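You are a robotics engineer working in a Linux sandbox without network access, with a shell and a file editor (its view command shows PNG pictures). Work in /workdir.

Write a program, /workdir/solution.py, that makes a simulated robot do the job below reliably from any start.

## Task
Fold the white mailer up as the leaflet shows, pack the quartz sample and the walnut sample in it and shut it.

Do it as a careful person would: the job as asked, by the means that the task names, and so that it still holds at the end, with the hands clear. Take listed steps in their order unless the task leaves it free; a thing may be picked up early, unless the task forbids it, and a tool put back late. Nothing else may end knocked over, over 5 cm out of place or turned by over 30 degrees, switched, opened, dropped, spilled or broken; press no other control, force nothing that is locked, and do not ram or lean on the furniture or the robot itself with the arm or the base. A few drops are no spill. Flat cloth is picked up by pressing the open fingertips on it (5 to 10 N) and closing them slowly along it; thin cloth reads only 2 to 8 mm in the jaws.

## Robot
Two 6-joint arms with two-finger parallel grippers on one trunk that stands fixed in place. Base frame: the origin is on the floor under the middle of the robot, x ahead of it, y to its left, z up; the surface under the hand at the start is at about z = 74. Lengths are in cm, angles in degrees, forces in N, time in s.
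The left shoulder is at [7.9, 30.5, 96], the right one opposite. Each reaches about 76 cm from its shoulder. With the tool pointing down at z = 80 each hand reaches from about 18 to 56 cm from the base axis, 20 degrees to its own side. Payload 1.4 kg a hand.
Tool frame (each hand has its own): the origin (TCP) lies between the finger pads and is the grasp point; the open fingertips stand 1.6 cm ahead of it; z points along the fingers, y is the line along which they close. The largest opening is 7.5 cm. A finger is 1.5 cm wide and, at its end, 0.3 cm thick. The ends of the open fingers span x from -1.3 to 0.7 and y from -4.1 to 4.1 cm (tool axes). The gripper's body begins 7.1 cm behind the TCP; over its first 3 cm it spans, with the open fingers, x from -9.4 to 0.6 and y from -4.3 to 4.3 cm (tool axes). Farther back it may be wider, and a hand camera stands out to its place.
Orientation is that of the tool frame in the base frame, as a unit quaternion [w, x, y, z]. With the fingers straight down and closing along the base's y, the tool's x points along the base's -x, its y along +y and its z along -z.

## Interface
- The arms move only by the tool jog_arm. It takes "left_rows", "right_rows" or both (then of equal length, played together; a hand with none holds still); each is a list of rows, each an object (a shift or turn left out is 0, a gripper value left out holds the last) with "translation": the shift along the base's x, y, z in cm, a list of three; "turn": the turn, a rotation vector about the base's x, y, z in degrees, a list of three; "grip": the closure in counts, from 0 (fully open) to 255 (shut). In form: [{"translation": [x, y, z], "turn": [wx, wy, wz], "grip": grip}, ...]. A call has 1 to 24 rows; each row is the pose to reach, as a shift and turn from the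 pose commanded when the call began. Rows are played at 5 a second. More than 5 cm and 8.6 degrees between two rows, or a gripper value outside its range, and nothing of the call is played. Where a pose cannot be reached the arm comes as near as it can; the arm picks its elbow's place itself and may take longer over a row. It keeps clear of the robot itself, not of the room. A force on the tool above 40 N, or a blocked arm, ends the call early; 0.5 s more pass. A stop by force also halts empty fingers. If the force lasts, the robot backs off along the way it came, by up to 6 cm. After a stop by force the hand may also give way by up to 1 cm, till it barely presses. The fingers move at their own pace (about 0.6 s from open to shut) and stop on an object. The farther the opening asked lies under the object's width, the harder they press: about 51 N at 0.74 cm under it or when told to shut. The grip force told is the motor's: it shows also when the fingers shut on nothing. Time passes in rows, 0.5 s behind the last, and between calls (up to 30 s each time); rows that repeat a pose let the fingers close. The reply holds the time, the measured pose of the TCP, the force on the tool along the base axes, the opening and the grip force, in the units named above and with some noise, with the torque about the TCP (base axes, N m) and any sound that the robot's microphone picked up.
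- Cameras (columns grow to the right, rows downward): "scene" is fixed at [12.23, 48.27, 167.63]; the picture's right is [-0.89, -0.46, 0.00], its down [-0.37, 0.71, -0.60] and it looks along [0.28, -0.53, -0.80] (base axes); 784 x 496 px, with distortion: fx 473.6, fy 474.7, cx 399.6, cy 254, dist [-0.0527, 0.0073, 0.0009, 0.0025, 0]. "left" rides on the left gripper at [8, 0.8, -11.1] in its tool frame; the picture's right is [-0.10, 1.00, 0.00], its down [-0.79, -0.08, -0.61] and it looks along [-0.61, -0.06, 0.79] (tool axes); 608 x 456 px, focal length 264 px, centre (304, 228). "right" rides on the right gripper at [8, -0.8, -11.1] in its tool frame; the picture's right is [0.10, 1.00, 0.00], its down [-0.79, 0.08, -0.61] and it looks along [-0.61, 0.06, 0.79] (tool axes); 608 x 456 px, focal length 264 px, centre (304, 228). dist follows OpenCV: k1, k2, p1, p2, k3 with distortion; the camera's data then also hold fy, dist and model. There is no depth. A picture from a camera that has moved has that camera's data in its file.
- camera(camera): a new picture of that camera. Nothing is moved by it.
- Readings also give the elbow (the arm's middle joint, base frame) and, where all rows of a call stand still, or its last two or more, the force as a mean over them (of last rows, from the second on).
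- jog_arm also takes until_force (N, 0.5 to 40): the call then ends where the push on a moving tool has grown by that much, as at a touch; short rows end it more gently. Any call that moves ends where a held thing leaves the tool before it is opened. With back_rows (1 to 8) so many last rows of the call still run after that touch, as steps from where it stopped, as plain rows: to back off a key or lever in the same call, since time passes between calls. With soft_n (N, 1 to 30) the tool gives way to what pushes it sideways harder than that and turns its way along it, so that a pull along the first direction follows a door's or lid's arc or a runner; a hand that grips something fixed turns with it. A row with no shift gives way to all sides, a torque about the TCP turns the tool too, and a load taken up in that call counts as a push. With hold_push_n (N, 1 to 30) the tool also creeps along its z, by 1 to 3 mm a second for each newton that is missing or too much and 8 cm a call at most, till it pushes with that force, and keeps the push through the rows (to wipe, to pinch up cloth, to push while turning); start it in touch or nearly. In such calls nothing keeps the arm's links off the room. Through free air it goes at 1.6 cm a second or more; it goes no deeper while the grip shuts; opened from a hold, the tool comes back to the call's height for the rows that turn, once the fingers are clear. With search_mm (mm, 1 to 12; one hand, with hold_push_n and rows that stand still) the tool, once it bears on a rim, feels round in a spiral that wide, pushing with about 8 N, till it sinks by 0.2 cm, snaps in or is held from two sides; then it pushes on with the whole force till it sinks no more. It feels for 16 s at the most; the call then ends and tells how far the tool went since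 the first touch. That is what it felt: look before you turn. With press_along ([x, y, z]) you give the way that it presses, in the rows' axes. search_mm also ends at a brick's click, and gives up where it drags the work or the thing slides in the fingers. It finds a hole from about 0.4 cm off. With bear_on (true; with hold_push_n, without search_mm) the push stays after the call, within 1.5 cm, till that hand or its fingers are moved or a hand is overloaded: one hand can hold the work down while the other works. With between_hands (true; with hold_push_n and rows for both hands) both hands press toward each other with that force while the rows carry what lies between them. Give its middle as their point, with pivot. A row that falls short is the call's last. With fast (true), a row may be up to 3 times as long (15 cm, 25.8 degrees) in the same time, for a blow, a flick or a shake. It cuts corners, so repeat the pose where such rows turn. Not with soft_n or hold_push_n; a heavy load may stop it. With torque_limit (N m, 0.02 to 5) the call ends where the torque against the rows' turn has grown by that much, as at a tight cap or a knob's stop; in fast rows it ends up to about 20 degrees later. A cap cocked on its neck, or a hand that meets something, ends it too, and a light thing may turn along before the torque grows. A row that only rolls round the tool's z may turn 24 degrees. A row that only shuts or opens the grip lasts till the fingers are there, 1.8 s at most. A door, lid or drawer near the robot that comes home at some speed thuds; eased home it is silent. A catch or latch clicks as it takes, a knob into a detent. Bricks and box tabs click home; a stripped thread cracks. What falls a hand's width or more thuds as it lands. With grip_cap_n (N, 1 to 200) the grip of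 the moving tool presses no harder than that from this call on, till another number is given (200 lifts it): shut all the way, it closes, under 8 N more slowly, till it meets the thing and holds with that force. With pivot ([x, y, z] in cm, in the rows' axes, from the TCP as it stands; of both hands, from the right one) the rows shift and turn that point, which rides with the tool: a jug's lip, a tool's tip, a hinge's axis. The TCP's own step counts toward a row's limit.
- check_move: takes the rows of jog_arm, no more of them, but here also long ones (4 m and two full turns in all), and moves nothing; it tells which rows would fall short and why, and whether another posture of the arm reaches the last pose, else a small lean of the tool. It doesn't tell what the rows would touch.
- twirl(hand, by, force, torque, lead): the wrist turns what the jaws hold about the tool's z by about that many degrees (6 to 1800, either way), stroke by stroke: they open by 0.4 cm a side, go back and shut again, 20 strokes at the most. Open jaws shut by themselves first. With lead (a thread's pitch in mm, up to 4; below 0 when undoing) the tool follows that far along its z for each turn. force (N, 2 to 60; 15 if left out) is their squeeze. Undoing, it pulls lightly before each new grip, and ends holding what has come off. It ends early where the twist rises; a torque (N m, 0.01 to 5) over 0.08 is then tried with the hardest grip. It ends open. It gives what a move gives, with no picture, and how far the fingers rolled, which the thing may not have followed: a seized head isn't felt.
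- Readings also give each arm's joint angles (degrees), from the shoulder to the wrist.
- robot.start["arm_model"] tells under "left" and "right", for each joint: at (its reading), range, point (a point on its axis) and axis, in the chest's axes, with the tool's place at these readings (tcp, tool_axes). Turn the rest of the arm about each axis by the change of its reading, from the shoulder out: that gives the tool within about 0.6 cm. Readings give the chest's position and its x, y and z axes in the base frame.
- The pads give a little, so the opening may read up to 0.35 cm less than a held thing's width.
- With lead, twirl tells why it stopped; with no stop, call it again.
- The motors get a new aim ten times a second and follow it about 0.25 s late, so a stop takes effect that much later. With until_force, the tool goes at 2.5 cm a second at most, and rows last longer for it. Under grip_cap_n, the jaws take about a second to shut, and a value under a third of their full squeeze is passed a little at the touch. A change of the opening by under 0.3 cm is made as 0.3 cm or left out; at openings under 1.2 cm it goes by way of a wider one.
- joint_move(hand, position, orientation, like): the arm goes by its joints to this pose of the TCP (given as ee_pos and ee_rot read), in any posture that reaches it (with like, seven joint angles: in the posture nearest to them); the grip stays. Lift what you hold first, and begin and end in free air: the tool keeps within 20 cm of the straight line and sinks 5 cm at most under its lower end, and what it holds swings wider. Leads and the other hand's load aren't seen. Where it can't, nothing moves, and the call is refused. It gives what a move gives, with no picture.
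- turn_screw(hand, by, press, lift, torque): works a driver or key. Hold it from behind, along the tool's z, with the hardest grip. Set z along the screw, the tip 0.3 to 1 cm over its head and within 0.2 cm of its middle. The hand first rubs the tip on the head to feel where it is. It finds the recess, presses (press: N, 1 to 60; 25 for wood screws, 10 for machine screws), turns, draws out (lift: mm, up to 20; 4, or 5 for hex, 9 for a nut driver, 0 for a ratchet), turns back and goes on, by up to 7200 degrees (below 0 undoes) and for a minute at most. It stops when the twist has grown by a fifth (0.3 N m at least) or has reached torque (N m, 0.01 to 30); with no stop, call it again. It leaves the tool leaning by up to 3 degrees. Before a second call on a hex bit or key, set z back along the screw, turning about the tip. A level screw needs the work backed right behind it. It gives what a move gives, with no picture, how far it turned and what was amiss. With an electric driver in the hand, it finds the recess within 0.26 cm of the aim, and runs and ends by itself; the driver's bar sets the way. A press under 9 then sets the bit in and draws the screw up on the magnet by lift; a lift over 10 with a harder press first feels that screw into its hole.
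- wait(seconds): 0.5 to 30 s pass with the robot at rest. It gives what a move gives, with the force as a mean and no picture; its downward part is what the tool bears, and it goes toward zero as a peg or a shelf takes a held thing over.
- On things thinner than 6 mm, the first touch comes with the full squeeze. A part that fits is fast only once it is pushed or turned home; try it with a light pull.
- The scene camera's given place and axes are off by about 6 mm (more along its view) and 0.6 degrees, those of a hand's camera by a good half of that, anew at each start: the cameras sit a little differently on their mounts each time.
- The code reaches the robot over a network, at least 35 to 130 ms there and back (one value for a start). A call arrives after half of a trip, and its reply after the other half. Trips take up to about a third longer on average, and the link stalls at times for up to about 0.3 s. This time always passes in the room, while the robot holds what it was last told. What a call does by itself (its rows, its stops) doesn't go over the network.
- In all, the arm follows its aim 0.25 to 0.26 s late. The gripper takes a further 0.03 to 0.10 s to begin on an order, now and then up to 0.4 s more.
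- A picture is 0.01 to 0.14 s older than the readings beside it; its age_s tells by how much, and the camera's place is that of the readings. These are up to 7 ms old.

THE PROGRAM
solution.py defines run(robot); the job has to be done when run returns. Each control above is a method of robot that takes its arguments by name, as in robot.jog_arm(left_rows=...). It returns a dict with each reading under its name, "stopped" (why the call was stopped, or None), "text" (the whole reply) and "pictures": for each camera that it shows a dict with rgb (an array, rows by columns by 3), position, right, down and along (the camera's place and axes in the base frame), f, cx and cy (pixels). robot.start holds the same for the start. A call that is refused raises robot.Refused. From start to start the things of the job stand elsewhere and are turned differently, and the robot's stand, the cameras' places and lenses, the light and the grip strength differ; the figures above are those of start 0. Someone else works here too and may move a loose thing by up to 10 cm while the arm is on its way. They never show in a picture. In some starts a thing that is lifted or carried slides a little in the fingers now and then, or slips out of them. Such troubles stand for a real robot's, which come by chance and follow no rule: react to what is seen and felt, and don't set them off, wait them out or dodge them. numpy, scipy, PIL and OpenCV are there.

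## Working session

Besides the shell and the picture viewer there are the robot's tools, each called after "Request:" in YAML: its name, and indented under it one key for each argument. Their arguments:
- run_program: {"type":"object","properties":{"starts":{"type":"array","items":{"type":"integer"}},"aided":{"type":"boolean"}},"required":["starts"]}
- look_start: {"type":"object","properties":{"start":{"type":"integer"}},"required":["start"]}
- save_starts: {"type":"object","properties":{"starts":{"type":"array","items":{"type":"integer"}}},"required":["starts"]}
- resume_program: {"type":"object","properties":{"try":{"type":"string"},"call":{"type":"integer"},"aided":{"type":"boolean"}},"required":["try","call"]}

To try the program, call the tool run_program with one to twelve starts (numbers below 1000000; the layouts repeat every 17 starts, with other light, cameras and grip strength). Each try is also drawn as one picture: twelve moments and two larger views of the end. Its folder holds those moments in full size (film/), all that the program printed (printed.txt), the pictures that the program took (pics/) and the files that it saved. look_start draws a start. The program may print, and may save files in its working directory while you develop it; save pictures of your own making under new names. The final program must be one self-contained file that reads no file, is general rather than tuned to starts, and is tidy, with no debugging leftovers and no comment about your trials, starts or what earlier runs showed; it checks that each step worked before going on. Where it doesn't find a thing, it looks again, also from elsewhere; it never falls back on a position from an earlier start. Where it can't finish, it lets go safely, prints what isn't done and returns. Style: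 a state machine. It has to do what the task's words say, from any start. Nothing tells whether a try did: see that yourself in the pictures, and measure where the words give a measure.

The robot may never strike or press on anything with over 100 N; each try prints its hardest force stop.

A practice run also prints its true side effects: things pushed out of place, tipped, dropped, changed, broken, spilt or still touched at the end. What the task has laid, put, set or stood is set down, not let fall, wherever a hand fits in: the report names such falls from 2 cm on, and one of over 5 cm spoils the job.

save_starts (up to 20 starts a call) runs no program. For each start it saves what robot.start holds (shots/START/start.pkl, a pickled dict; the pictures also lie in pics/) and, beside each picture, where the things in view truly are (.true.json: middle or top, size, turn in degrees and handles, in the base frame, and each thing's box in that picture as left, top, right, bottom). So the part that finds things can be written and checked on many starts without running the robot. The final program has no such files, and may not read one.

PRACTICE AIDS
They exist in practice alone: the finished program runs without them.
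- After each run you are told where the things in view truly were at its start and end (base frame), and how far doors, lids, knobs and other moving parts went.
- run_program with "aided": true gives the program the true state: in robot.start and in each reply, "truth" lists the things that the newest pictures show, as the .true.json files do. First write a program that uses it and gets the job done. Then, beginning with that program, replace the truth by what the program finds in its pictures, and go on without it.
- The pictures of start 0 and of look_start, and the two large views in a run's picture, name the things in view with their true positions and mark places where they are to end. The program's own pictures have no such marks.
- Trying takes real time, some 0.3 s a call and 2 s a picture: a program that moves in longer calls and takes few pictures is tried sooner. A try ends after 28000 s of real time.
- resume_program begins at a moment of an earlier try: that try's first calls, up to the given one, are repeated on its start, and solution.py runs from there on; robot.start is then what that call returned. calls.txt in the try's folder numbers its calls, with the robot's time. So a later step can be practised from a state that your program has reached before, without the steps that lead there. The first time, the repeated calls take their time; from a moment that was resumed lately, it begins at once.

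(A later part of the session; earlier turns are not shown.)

View /workdir/pics/a.png

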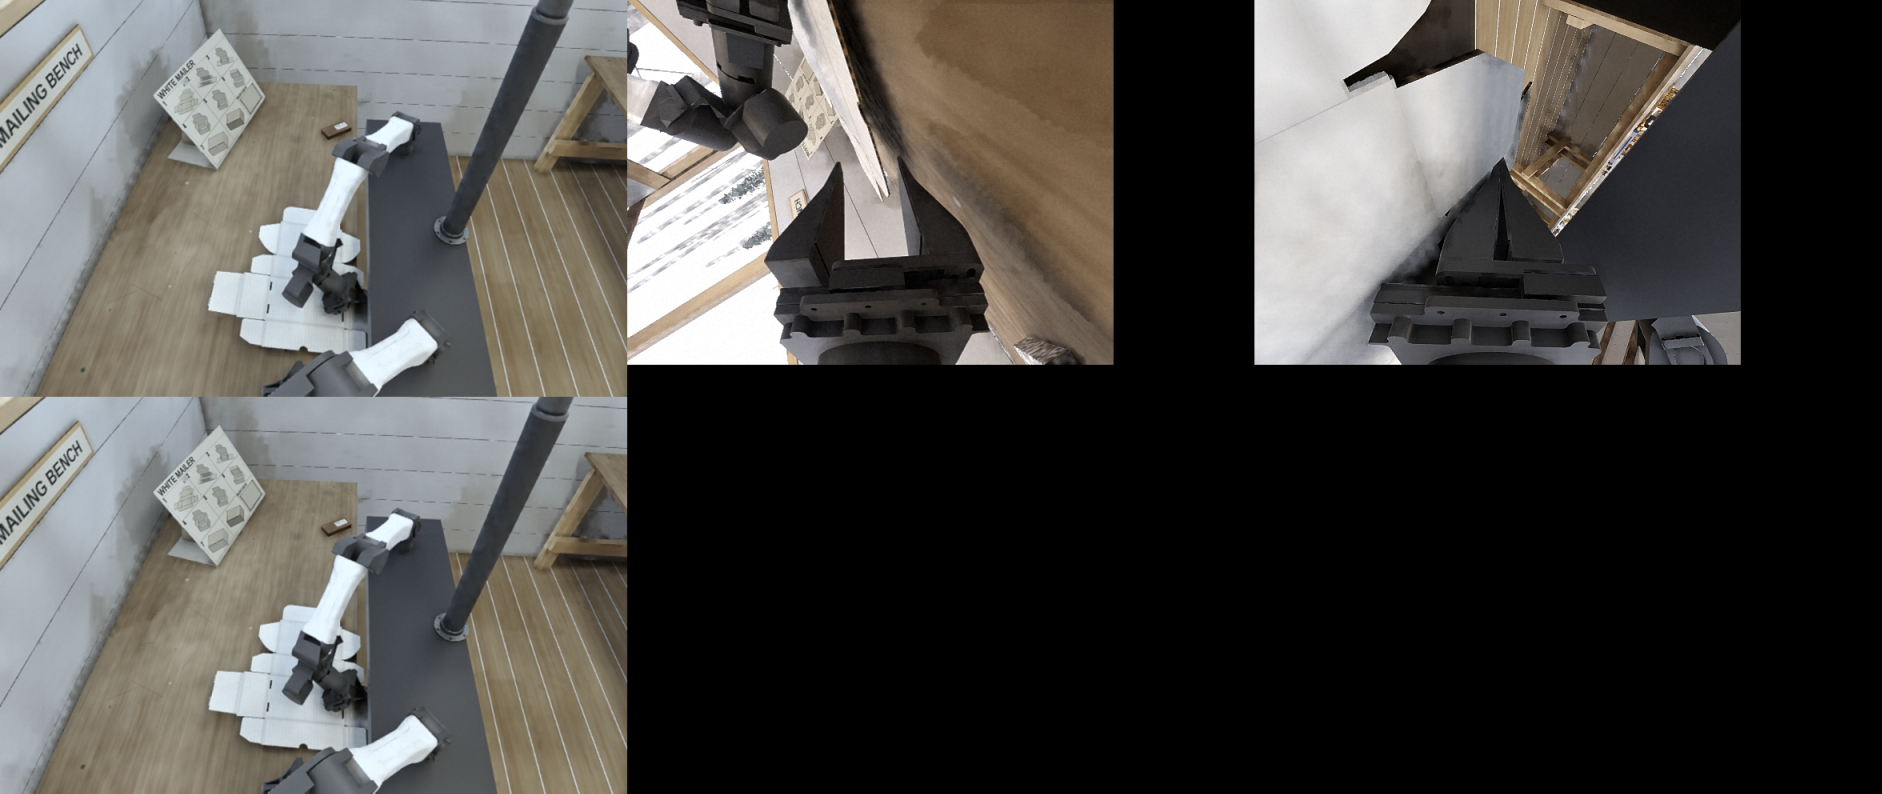

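```bash
cd /workdir; wc -l src/*.py; cat b.sh o.sh
```

```text
    97 src/10_geo.py
   106 src/20_arm.py
   144 src/30_mailer.py
   243 src/40_see.py
   118 src/42_find.py
    76 src/45_room.py
   116 src/50_rig.py
   282 src/60_job.py
    47 src/61_slide.py
   126 src/62_samples.py
    69 src/65_drag.py
   191 src/70_walls.py
   192 src/75_sides.py
   165 src/80_lid.py
    85 src/85_run.py
  2057 total
#!/bin/bash
# b.sh experiment [statefile]
cd /workdir; cat src/[1-8]*.py dev/dbg2.py dev/aid2.py $2 dev/$1.py > solution.py; python -c "exec(open('solution.py').read())"
#!/bin/bash
cd /workdir; n=${1:-$(ls -d runs/* | tail -1 | cut -c6-8)}; for d in runs/${n}_*; do echo "== $d"; grep '\*\|^   !\|FAIL' $d/out.txt | grep -v "heard': 'click, click'" | cut -c1-210; done; date
```

```bash
cd /workdir; cat src/10_geo.py src/20_arm.py src/30_mailer.py
```

```text
import collections
import itertools
import math
import re

import cv2
import numpy as np

# ------------------------------------------------------------------ geometry
# Poses are 4 x 4 matrices; lengths are in cm, angles in degrees.

BENCH = 74.0
X, Y, Z = np.eye(3)


def unit(v):
    v = np.asarray(v, float)
    return v / np.linalg.norm(v)


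def cos_sin(angle):
    return math.cos(math.radians(angle)), math.sin(math.radians(angle))


def heading(angle):
    return np.array([*cos_sin(angle), 0.0])


def wrap(angle):
    return (angle + 180) % 360 - 180


def rotation(vector):
    return cv2.Rodrigues(np.radians(np.asarray(vector, float)))[0]


def rotation_vector(matrix):
    return np.degrees(cv2.Rodrigues(np.ascontiguousarray(matrix[:3, :3]))[0].ravel())


def pose(place=(0, 0, 0), axes=None):
    result = np.eye(4)
    result[:3, 3] = place
    if axes is not None:
        result[:3, :3] = axes
    return result


def shifted(six):
    """The pose of a shift (first three numbers) and a rotation vector (last three)."""
    return pose(six[:3], rotation(six[3:]))


def turned(axis, point, angle):
    axes = rotation(np.asarray(axis, float) * angle)
    return pose(point - axes @ point, axes)


def inverse(frame):
    return pose(-frame[:3, :3].T @ frame[:3, 3], frame[:3, :3].T)


def carry(frame, points):
    return np.asarray(points, float) @ frame[:3, :3].T + frame[:3, 3]


def axes_from(z, x):
    z = unit(z)
    x = unit(np.asarray(x, float) - z * np.dot(x, z))
    return np.column_stack([x, np.cross(z, x), z])


def apart(a, b):
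    """Distance and angle between two poses."""
    return np.linalg.norm(a[:3, 3] - b[:3, 3]), np.linalg.norm(rotation_vector(b[:3, :3] @ a[:3, :3].T))


def between(a, b, share):
    turn = rotation_vector(b[:3, :3] @ a[:3, :3].T)
    return pose(a[:3, 3] + share * (b[:3, 3] - a[:3, 3]), rotation(share * turn) @ a[:3, :3])


def twist(axis, point):
    """The motion of one degree about an axis, as velocity at the origin and spin."""
    return np.radians(np.concatenate([np.cross(point, axis), axis]))


def free_twists(frame):
    """The motions of one cm along, and one degree about, each axis of a frame."""
    axes = frame[:3, :3].T
    return [np.concatenate([a, np.zeros(3)]) for a in axes] + [twist(a, frame[:3, 3]) for a in axes]


def yaw_of(frame):
    return math.degrees(math.atan2(frame[1, 0], frame[0, 0]))


# ------------------------------------------------------------------ the arms

HANDS = ('left', 'right')
OWN_SIDE = {'left': 1, 'right': -1}
SHOULDER = {hand: pose((6, 30 * side, 96)) for hand, side in OWN_SIDE.items()}
LINKS = np.array([(0, 0, 0), (2.0, 0, 0), (0, 0, 26.4), (0, 0, 25.23), (0, 0, 7.4), (0, 0, 0)])
JOINT_AXES = (Z, Y, Y, Y, -X, Z)
WRIST = np.array([-4.45, 0.0, -16.6])
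JOINT_LOW = np.array([-148, -88, 10, -74.2, -88, -118])
JOINT_HIGH = np.array([148, 118, 161, 101.8, 88, 118])
TIP = np.array([0, 0, 1.6])
HOME_JOINTS = np.array([0, 27.7, 88.4, 64, 0, 0])


def other(hand):
    return HANDS[1 - HANDS.index(hand)]


def link_frames(shoulder, joints):
    """The frame of each link, and last that of the tool."""
    frames = [shoulder]
    for link, axis, angle in zip(LINKS, JOINT_AXES, joints):
        frames.append(frames[-1] @ pose(link, rotation(axis * angle)))
    return frames[1:] + [frames[-1] @ pose(-WRIST)]


def solve_joints(shoulder, tool):
    """The joint angles for a pose of the tool; the elbow is straight where that is too far."""
    tool = inverse(shoulder) @ tool
    wrist = carry(tool, WRIST)
    yaw = math.atan2(wrist[1], wrist[0])
    axes = rotation(-Z * math.degrees(yaw)) @ tool[:3, :3]
    side = math.asin(max(-1.0, min(1.0, axes[1, 2])))
    pitch = math.atan2(axes[0, 2], axes[2, 2]) % (2 * math.pi)
    across = np.array([math.cos(pitch), 0, -math.sin(pitch)])
    roll = math.atan2(-across @ axes[:, 1], across @ axes[:, 0])
    upper, fore, last = LINKS[2:5, 2]
    out = math.hypot(wrist[0], wrist[1]) - LINKS[1, 0] - last * math.sin(pitch)
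    up = wrist[2] - last * math.cos(pitch)
    bend = math.acos(max(-1.0, min(1.0, (out ** 2 + up ** 2 - upper ** 2 - fore ** 2) / (2 * upper * fore))))
    lift = math.atan2(out, up) - math.atan2(fore * math.sin(bend), upper + fore * math.cos(bend))
    return np.degrees([yaw, lift, bend, pitch - lift - bend, side, roll])


def joint_margin(joints):
    return float(min((joints - JOINT_LOW).min(), (JOINT_HIGH - joints).min()))


def sag(joints):
    """How far the arm's weight bends each joint beyond what its motor reads."""
    upper, fore, pitch = np.radians(np.cumsum(joints[1:4]))
    wrist = 1.8 * math.sin(pitch)
    elbow = wrist + 5.2 * math.sin(fore)
    sideways = math.cos(pitch) * math.sin(math.radians(joints[4]))
    return np.array([0, 0.038 * (elbow + 8.2 * math.sin(upper)), 0.03 * elbow, 0.3 * wrist, 0.37 * sideways, 0])


def make_balls():
    """Balls that together make up an arm: link (6 is the tool), finger's side or 0, middle and radius."""
    finger = [(0, 0.15, 1.15, 0.5), (-0.1, 0.25, 0.3, 0.65), (-1.2, 0.25, 0.1, 0.55), (-0.1, 0.4, -1.0, 0.8),
              (-1.4, 0.4, -1.0, 0.7), (-2.6, 0.4, -1.2, 0.6), (-0.3, 0.6, -2.6, 1.0), (-2.1, 0.6, -2.6, 0.9),
              (-3.9, 0.6, -2.7, 0.9), (-0.6, 1.0, -4.5, 1.3), (-3.2, 1.0, -4.5, 1.3), (-5.8, 1.0, -4.6, 1.2),
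              (-0.3, 1.5, -6.0, 1.4), (-3.0, 1.3, -6.3, 1.4), (-5.5, 1.3, -6.3, 1.4), (-8.0, 1.3, -6.3, 1.4)]
    balls = [(6, side, x, side * y, z, r) for side in (1, -1) for x, y, z, r in finger]
    balls += [(6, 0, x, y, -8.4, 1.6) for x in (-8, -5.6, -3.2, -0.8) for y in (-3, -1, 1, 3)]
    balls += [(6, 0, -0.5, y, -6.9, 1.3) for y in (-3, -1, 1, 3)]
    balls += [(6, 0, -4.45, 0, z, 3.2) for z in (-12, -15, -18)]
    balls += [(6, 0, x, 0, -12.5, 1.0) for x in (0, 2, 4, 6)] + [(6, 0, 8.7, 0, -12.3, 2.2)]
    balls += [(3, 0, x, 0, z, 3.5) for x, z in ((-3, 7.4), (-6, 7.4), (0, 3.5), (-4.5, 2.5), (0, 0))]
    balls += [(2, 0, -5.5 + k * 0.8, 0, 4 * k, 4.0) for k in range(6)] + [(1, 0, 0, 0, z, 4.5) for z in range(2, 30, 5)]
    balls = np.array(balls)
    return balls[:, 0].astype(int), balls[:, 1], balls[:, 2:5], balls[:, 5]


BALL_LINK, BALL_SIDE, BALL_MIDDLE, BALL_RADIUS = make_balls()


class Arm:
    """Where an arm truly is when it reads certain joint angles.

    Its errors are the offsets of the six readings, then the shift and the turn of its shoulder. In the
    middle of its reach the readings place the tool nearly right, whatever their offsets."""

    def __init__(self, hand, errors):
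        self.offsets = errors[:6]
        self.shoulder = SHOULDER[hand] @ shifted(errors[6:] + (0, 0, 0, 0.13 * OWN_SIDE[hand], -0.77, 0))
        miss = self.tool(HOME_JOINTS) - link_frames(SHOULDER[hand], HOME_JOINTS)[6]
        self.shoulder[:3, 3] += 0.09 * Z - 0.86 * (miss[:3, 3] - errors[6:9])

    def frames(self, joints):
        return link_frames(self.shoulder, joints + self.offsets + sag(joints))

    def tool(self, joints):
        return self.frames(joints)[6]

    def joints(self, tool):
        true = solve_joints(self.shoulder, tool)
        return true - self.offsets - sag(true - self.offsets)

    def balls(self, joints, opening):
        """The middles of the arm's balls."""
        frames = np.array(self.frames(joints))[BALL_LINK]
        local = BALL_MIDDLE + np.outer(BALL_SIDE, Y) * opening / 2
        return np.einsum('nij,nj->ni', frames[:, :3, :3], local) + frames[:, :3, 3]


# ------------------------------------------------------------------ the mailer
# Its frame: x to the right, y from the front wall to the lid, z up from the middle of the floor's thickness.

CARD = 0.3
FLOOR_X, FLOOR_Y = 9.85, 5.66
EAR_X, WING_X = 9.49, 8.75
WALL = 6.3
LID = 10.95
SIDES = {1: '+', -1: '-'}


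def mirrored(points, sx, sy=1):
    return [(sx * x, sy * y) for x, y in points]


def both_halves(points):
    return points + mirrored(points, -1)[::-1]


def half_planes(outline):
    """The outward normal of each side of a convex outline, and how far along it that side lies."""
    out = np.cross(np.roll(outline, -1, 0) - outline, Z)
    out *= (np.sign(((outline - outline.mean(0)) * out).sum(1)) / np.linalg.norm(out, axis=1))[:, None]
    return out, (outline * out).sum(1)


class Panel:
    """A panel of the flat blank: the crease that joins it to its parent, its outline and its cut edges."""

    def __init__(self, parent, crease, outward, outline, cuts=()):
        self.parent = parent
        self.crease = np.array([*crease, 0.0])
        self.outward = np.array([*outward, 0.0])
        self.axis = np.cross(self.outward, Z)
        self.outline = np.array([(x, y, 0.0) for x, y in outline])
        self.middle = self.outline.mean(0)
        self.normals, self.bounds = half_planes(self.outline)
        self.cuts = [np.array([(x, y, 0.0) for x, y in line]) for line in cuts]


def make_panels():
    ear = [(EAR_X, 5.98), (14.4, 5.98), (14.8, 6.4), (14.8, 10.2), (12.25, 11.62), (EAR_X, 11.8)]
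    wing = [(WING_X, 12.15), (9.5, 12.2), (10.5, 12.65), (11.5, 13.3), (12.5, 14.4), (14.17, 16.9), (14.17, 20.45),
            (WING_X, 22.35)]
    tuck = both_halves([(8.3, 22.9), (8.3, 26.32), (7.98, 27.52), (7.1, 28.4), (5.9, 28.72)])
    panels = {
        'floor': Panel(None, (0, 0), (0, 1), both_halves([(FLOOR_X, -FLOOR_Y), (FLOOR_X, FLOOR_Y)]),
                       [mirrored([(9.0, 1.8), (9.0, 4.15)], sx, sy) for sx in SIDES for sy in SIDES]),
        'front': Panel('floor', (0, -FLOOR_Y), (0, -1), both_halves([(9.6, -FLOOR_Y), (9.6, -12.0)]),
                       [mirrored([(1.3, -12.0), (9.4, -12.0)], s) for s in SIDES]),
        'back': Panel('floor', (0, FLOOR_Y), (0, 1), both_halves([(9.6, FLOOR_Y), (9.6, 11.95)])),
        'lid': Panel('back', (0, 11.95), (0, 1), both_halves([(WING_X, 11.95), (WING_X, 22.9)])),
        'tuck': Panel('lid', (0, 22.9), (0, 1), tuck, [tuck]),
    }
    for s, tag in SIDES.items():
        def strip(parent, x0, y0, x1, y1, more=()):
            edges = [[(x0, y0), (x1, y1)], *more]
            return Panel(parent, (s * x0, 0), (s, 0), mirrored([(x0, -y0), (x1, -y1), (x1, y1), (x0, y0)], s),
                         [mirrored(edge, s, sy) for edge in edges for sy in SIDES])

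        def flap(parent, x, outline):
            return Panel(parent, (s * x, 0), (s, 0), outline, [outline])
        panels['front ear' + tag] = flap('front', EAR_X, mirrored(ear, s, -1))
        panels['back ear' + tag] = flap('back', EAR_X, mirrored(ear, s))
        panels['wing' + tag] = flap('lid', WING_X, mirrored(wing, s))
        panels['outer' + tag] = strip('floor', FLOOR_X, 5.84, 16.15, 5.84)
        panels['rim' + tag] = strip('outer' + tag, 16.15, 5.44, 16.82, 5.44)
        panels['inner' + tag] = strip('rim' + tag, 16.82, 5.44, 23.0, 5.12,
                                      ([(23.0, 0), (23.0, 1.6)], [(23.3, 2.3), (23.3, 3.7)]))
    return panels


PANELS = make_panels()
NAMES = list(PANELS)
HINGES = NAMES[1:]


def lineage(name):
    return [] if name is None else [name] + lineage(PANELS[name].parent)


CARRIES = np.array([[hinge in lineage(name) for hinge in HINGES] for name in NAMES], float)


def edge_samples(spacing=0.7):
    """Points on the cut edges and creases: panel, place, way along, way out of the panel, parent across a crease."""
    samples = []
    for index, panel in enumerate(PANELS.values()):
        lines = [(a, b, -1) for cut in panel.cuts for a, b in zip(cut, cut[1:])]
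        if panel.parent:
            ends = [p for p in panel.outline if abs((p - panel.crease) @ panel.outward) < 0.01]
            lines.append((*ends, NAMES.index(panel.parent)))
        for a, b, parent in lines:
            count = max(1, round(np.linalg.norm(b - a) / spacing) - 1)
            along = unit(b - a)
            out = np.cross(along, Z) * np.sign(np.cross(along, Z) @ (a - panel.middle))
            samples += [(index, a + (b - a) * (k + 1) / (count + 1), along, out, parent) for k in range(count)]
    return [np.array(column) for column in zip(*samples)]


EDGE_PANEL, EDGE_POINT, EDGE_ALONG, EDGE_OUT, EDGE_PARENT = edge_samples()


class Mailer:
    """Where the mailer lies and how far each crease is folded."""

    def __init__(self, frame, angles=None):
        self.frame = frame
        self.angles = {**dict.fromkeys(HINGES, 0.0), **(angles or {})}

    @classmethod
    def lying(cls, x, y, yaw, angles=None):
        return cls(pose((x, y, BENCH + CARD / 2), rotation(Z * yaw)), angles)

    @property
    def centre(self):
        return self.frame[:3, 3]

    @property
    def yaw(self):
        return yaw_of(self.frame)

    def folded(self, angles):
        return Mailer(self.frame, {**self.angles, **angles})

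    def level(self):
        return Mailer.lying(*self.centre[:2], self.yaw, self.angles)

    def moved(self, motion):
        """The mailer after a motion that is given in its own frame."""
        return Mailer(self.frame @ motion, self.angles)

    def frames(self):
        """For each panel the pose that carries it from the flat blank to where it is."""
        frames = {'floor': self.frame}
        for name in HINGES:
            panel = PANELS[name]
            frames[name] = frames[panel.parent] @ turned(panel.axis, panel.crease, self.angles[name])
        return frames

    def outlines(self):
        return {name: carry(frame, PANELS[name].outline) for name, frame in self.frames().items()}
```

```bash
cd /workdir; cat src/45_room.py src/50_rig.py
```

```text
# ------------------------------------------------------------------ keeping clear

ROBOT_DECK = (np.array([-20, -45, 81.0]), np.array([15.7, 45, 86.0]))


def slab_distance(points, frame, outline, thickness):
    """About how far points are from a convex slab that lies round the x-y plane of its frame."""
    local = carry(inverse(frame), points)
    normals, bounds = half_planes(outline)
    beside = (local @ normals.T - bounds).max(-1)
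    return np.hypot(np.maximum(beside, 0), np.maximum(np.abs(local[..., 2]) - thickness / 2, 0))


class Room:
    """What one arm has to keep clear of: bench, robot, mailer, samples and whatever else stands about."""

    def __init__(self, arm, opening, other_arm, mailer, samples, clutter):
        self.arm, self.opening, self.other_arm, self.clutter = arm, opening, other_arm, clutter
        self.slabs = [(frame, SAMPLE_OUTLINE, SAMPLE[2]) for frame in samples]
        if mailer:
            self.slabs += [(frame, PANELS[name].outline, CARD) for name, frame in mailer.frames().items()]

    def clearance(self, postures, fingers=True):
        """For each set of joint angles the least gap round the arm, with or without its fingers."""
        balls = np.array([self.arm.balls(joints, self.opening) for joints in postures])
        deck = np.linalg.norm(np.maximum(np.maximum(ROBOT_DECK[0] - balls, balls - ROBOT_DECK[1]), 0), axis=-1)
        squares = (balls ** 2).sum(-1)[..., None] + (self.other_arm ** 2).sum(-1) - 2 * balls @ self.other_arm.T
        arm = (np.sqrt(np.maximum(squares, 0)) - BALL_RADIUS).min(-1)
        gaps = [balls[..., 2] - BENCH, deck - 1, arm - 2, map_value(self.clutter, balls)]
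        gaps += [slab_distance(balls, *slab) for slab in self.slabs]
        return (np.min(gaps, 0) - BALL_RADIUS)[:, fingers | (BALL_SIDE == 0)].min(1)

    def passes(self, a, b, ends, gap):
        """Whether the straight way between two postures is clear; less will do close to the whole way's ends."""
        postures = np.linspace(a, b, int(joint_span(a, b) / 2) + 2)
        needed = np.min([np.minimum(gap, own - 0.3 + np.abs(postures - end).max(1) / 12) for end, own in ends], 0)
        return bool((self.clearance(postures) >= needed).all())

    def way(self, start, goal, gap):
        """Postures that lead from start to goal clear of everything, or None."""
        ends = list(zip((start, goal), self.clearance([start, goal])))
        if self.passes(start, goal, ends, gap):
            return [start, goal]
        random = np.random.default_rng(0)
        trees = ([[start]], [[goal]])
        for attempt in range(400):
            tree, other = trees[attempt % 2], trees[1 - attempt % 2]
            branch = tree[random.integers(len(tree))]
            tool = self.arm.tool(branch[-1])
            tool[:3, 3] += (Z * random.uniform(0, 1) - tool[:3, 2] * random.uniform(0, 1)) * random.uniform(3, 14)
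            stray = random.normal(size=6) * (5, 5, 3, 12, 12, 20) * min(1.0, attempt / 40)
            posture = self.arm.joints(shifted_in_place(tool, stray))
            if joint_margin(posture) < 4 or not self.passes(branch[-1], posture, ends, gap):
                continue
            tree.append(branch + [posture])
            for rest in sorted(other, key=lambda b: joint_span(posture, b[-1]))[:3]:
                if self.passes(posture, rest[-1], ends, gap):
                    way = tree[-1] + rest[::-1]
                    return self.shortened(way[::-1] if attempt % 2 else way, ends, gap)
        return None

    def shortened(self, way, ends, gap):
        for k in range(len(way) - 2, 0, -1):
            if self.passes(way[k - 1], way[k + 1], ends, gap):
                del way[k]
        return way


def joint_span(a, b):
    return float((np.abs(a - b) * (1.5, 1.5, 1.3, 1, 0.8, 0.5)).max())


def shifted_in_place(tool, six):
    return pose(tool[:3, 3] + six[:3], rotation(six[3:]) @ tool[:3, :3])


# ------------------------------------------------------------------ moving

SHUT, OPEN = 0.0, 7.5


class Setback(Exception):
    """A step did not go as it should."""


def quaternion_axes(quaternion):
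    w, *vector = unit(quaternion)
    size = np.linalg.norm(vector)
    return rotation(np.array(vector) / (size + 1e-12) * math.degrees(2 * math.atan2(size, w)))


class Rig:
    """Moves the hands to true poses, whatever their readings' errors, and takes pictures."""

    def __init__(self, robot):
        self.robot = robot
        self.reply = robot.start
        self.calibration = Calibration()
        self.command = {hand: self.reading(hand) for hand in HANDS}
        self.target = {hand: self.tool(hand) for hand in HANDS}
        self.jaws = {hand: OPEN for hand in HANDS}
        self.holding = set()
        self.heard = []
        self.woods = {camera: [wood_blueness(robot.start['pictures'][camera]['rgb'])] for camera in CAMERAS}

    def recalibrate(self, calibration):
        self.calibration = calibration
        self.target = {hand: self.tool(hand) for hand in HANDS}

    def arm(self, hand):
        return self.calibration.arms[hand]

    def reading(self, hand):
        return pose(self.reply[hand + '_ee_pos'], quaternion_axes(self.reply[hand + '_ee_rot']))

    def joints(self, hand):
        return solve_joints(SHOULDER[hand], self.reading(hand))

    def tool(self, hand):
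        return self.arm(hand).tool(self.joints(hand))

    def strain(self, hand):
        """How far the fingertips are told to go beyond where they are."""
        return carry(self.target[hand], TIP) - carry(self.tool(hand), TIP)

    def opening(self, hand):
        return self.reply[hand + '_opening']

    def force(self, hand):
        return np.array(self.reply[hand + '_contact_force'], float)

    def as_command(self, hand, tool):
        return link_frames(SHOULDER[hand], self.arm(hand).joints(tool))[6]

    def move(self, paths, jaws=None, step=3.0, turn=7.5, rest=0, **options):
        """Take the hands through their lists of poses together; False if that was cut short.

        jaws gives for a hand its opening, or one for each pose."""
        jaws = jaws or {}
        paths = {hand: [self.target[hand]] for hand in jaws if hand not in paths} | paths
        count = max(map(len, paths.values()))
        paths = {hand: [self.target[hand], *path] + path[-1:] * (count - len(path)) for hand, path in paths.items()}
        widths = {hand: np.broadcast_to(jaws.get(hand, self.jaws[hand]), count) for hand in paths}
        rows = {hand: [] for hand in paths}
        for k in range(count):
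            gaps = np.array([apart(path[k], path[k + 1]) for path in paths.values()])
            parts = max(1, math.ceil((gaps / (step, turn)).max() - 1e-3))
            for hand, path in paths.items():
                before = widths[hand][max(k - 1, 0)]
                rows[hand] += [(between(path[k], path[k + 1], share), before + share * (widths[hand][k] - before))
                               for share in np.arange(1, parts + 1) / parts]
        rows = {hand: row + row[-1:] * rest for hand, row in rows.items()}
        total = len(next(iter(rows.values())))
        return all(self.jog({hand: row[k:k + 22] for hand, row in rows.items()}, options) for k in range(0, total, 22))

    def jog(self, rows, options):
        commands = {hand: [self.as_command(hand, tool) for tool, _ in row] for hand, row in rows.items()}
        lead = max((np.array(apart(self.command[h], commands[h][0])) / (4.9, 8.4)).max() for h in rows)
        arguments = {}
        for hand, row in rows.items():
            start = self.command[hand]
            extra = [between(start, commands[hand][0], k / math.ceil(lead)) for k in range(1, math.ceil(lead))]
            widths = [row[0][1]] * len(extra) + [width for _, width in row]
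            arguments[hand + '_rows'] = [
                {'translation': (aim[:3, 3] - start[:3, 3]).tolist(),
                 'turn': rotation_vector(aim[:3, :3] @ start[:3, :3].T).tolist(),
                 'grip': int(round(255 * (1 - width / OPEN)))} for aim, width in zip(extra + commands[hand], widths)]
        self.reply = self.robot.jog_arm(**arguments, **options)
        self.heard += re.findall(r'\w+', self.reply.get('heard', ''))
        cut_short = bool(self.reply['stopped']) or any('reach' in key for key in self.reply)
        brushed = re.search(r'row (\d+) \((\w+) hand\): the held thing left', self.reply['stopped'] or '')
        for hand, row in rows.items():
            self.command[hand], (self.target[hand], self.jaws[hand]) = commands[hand][-1], row[-1]
            if cut_short:
                self.command[hand], self.target[hand] = self.reading(hand), self.tool(hand)
        if brushed and brushed[2] not in self.holding:
            done = max(0, int(brushed[1]) - 1 - len(extra))
            return self.jog({hand: row[done:] for hand, row in rows.items()}, options)
        return not cut_short

    def wait(self, seconds):
        self.reply = self.robot.wait(seconds=seconds)

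    def look(self, camera):
        return self.view(camera, self.robot.camera(camera=camera)['pictures'][camera])

    def view(self, camera, picture):
        joints, openings = ({hand: read(hand) for hand in HANDS} for read in (self.joints, self.opening))
        self.woods[camera].append(wood_blueness(picture['rgb']))
        return View(camera, picture, joints, openings, np.percentile(self.woods[camera], 35)).place(self.calibration)
```

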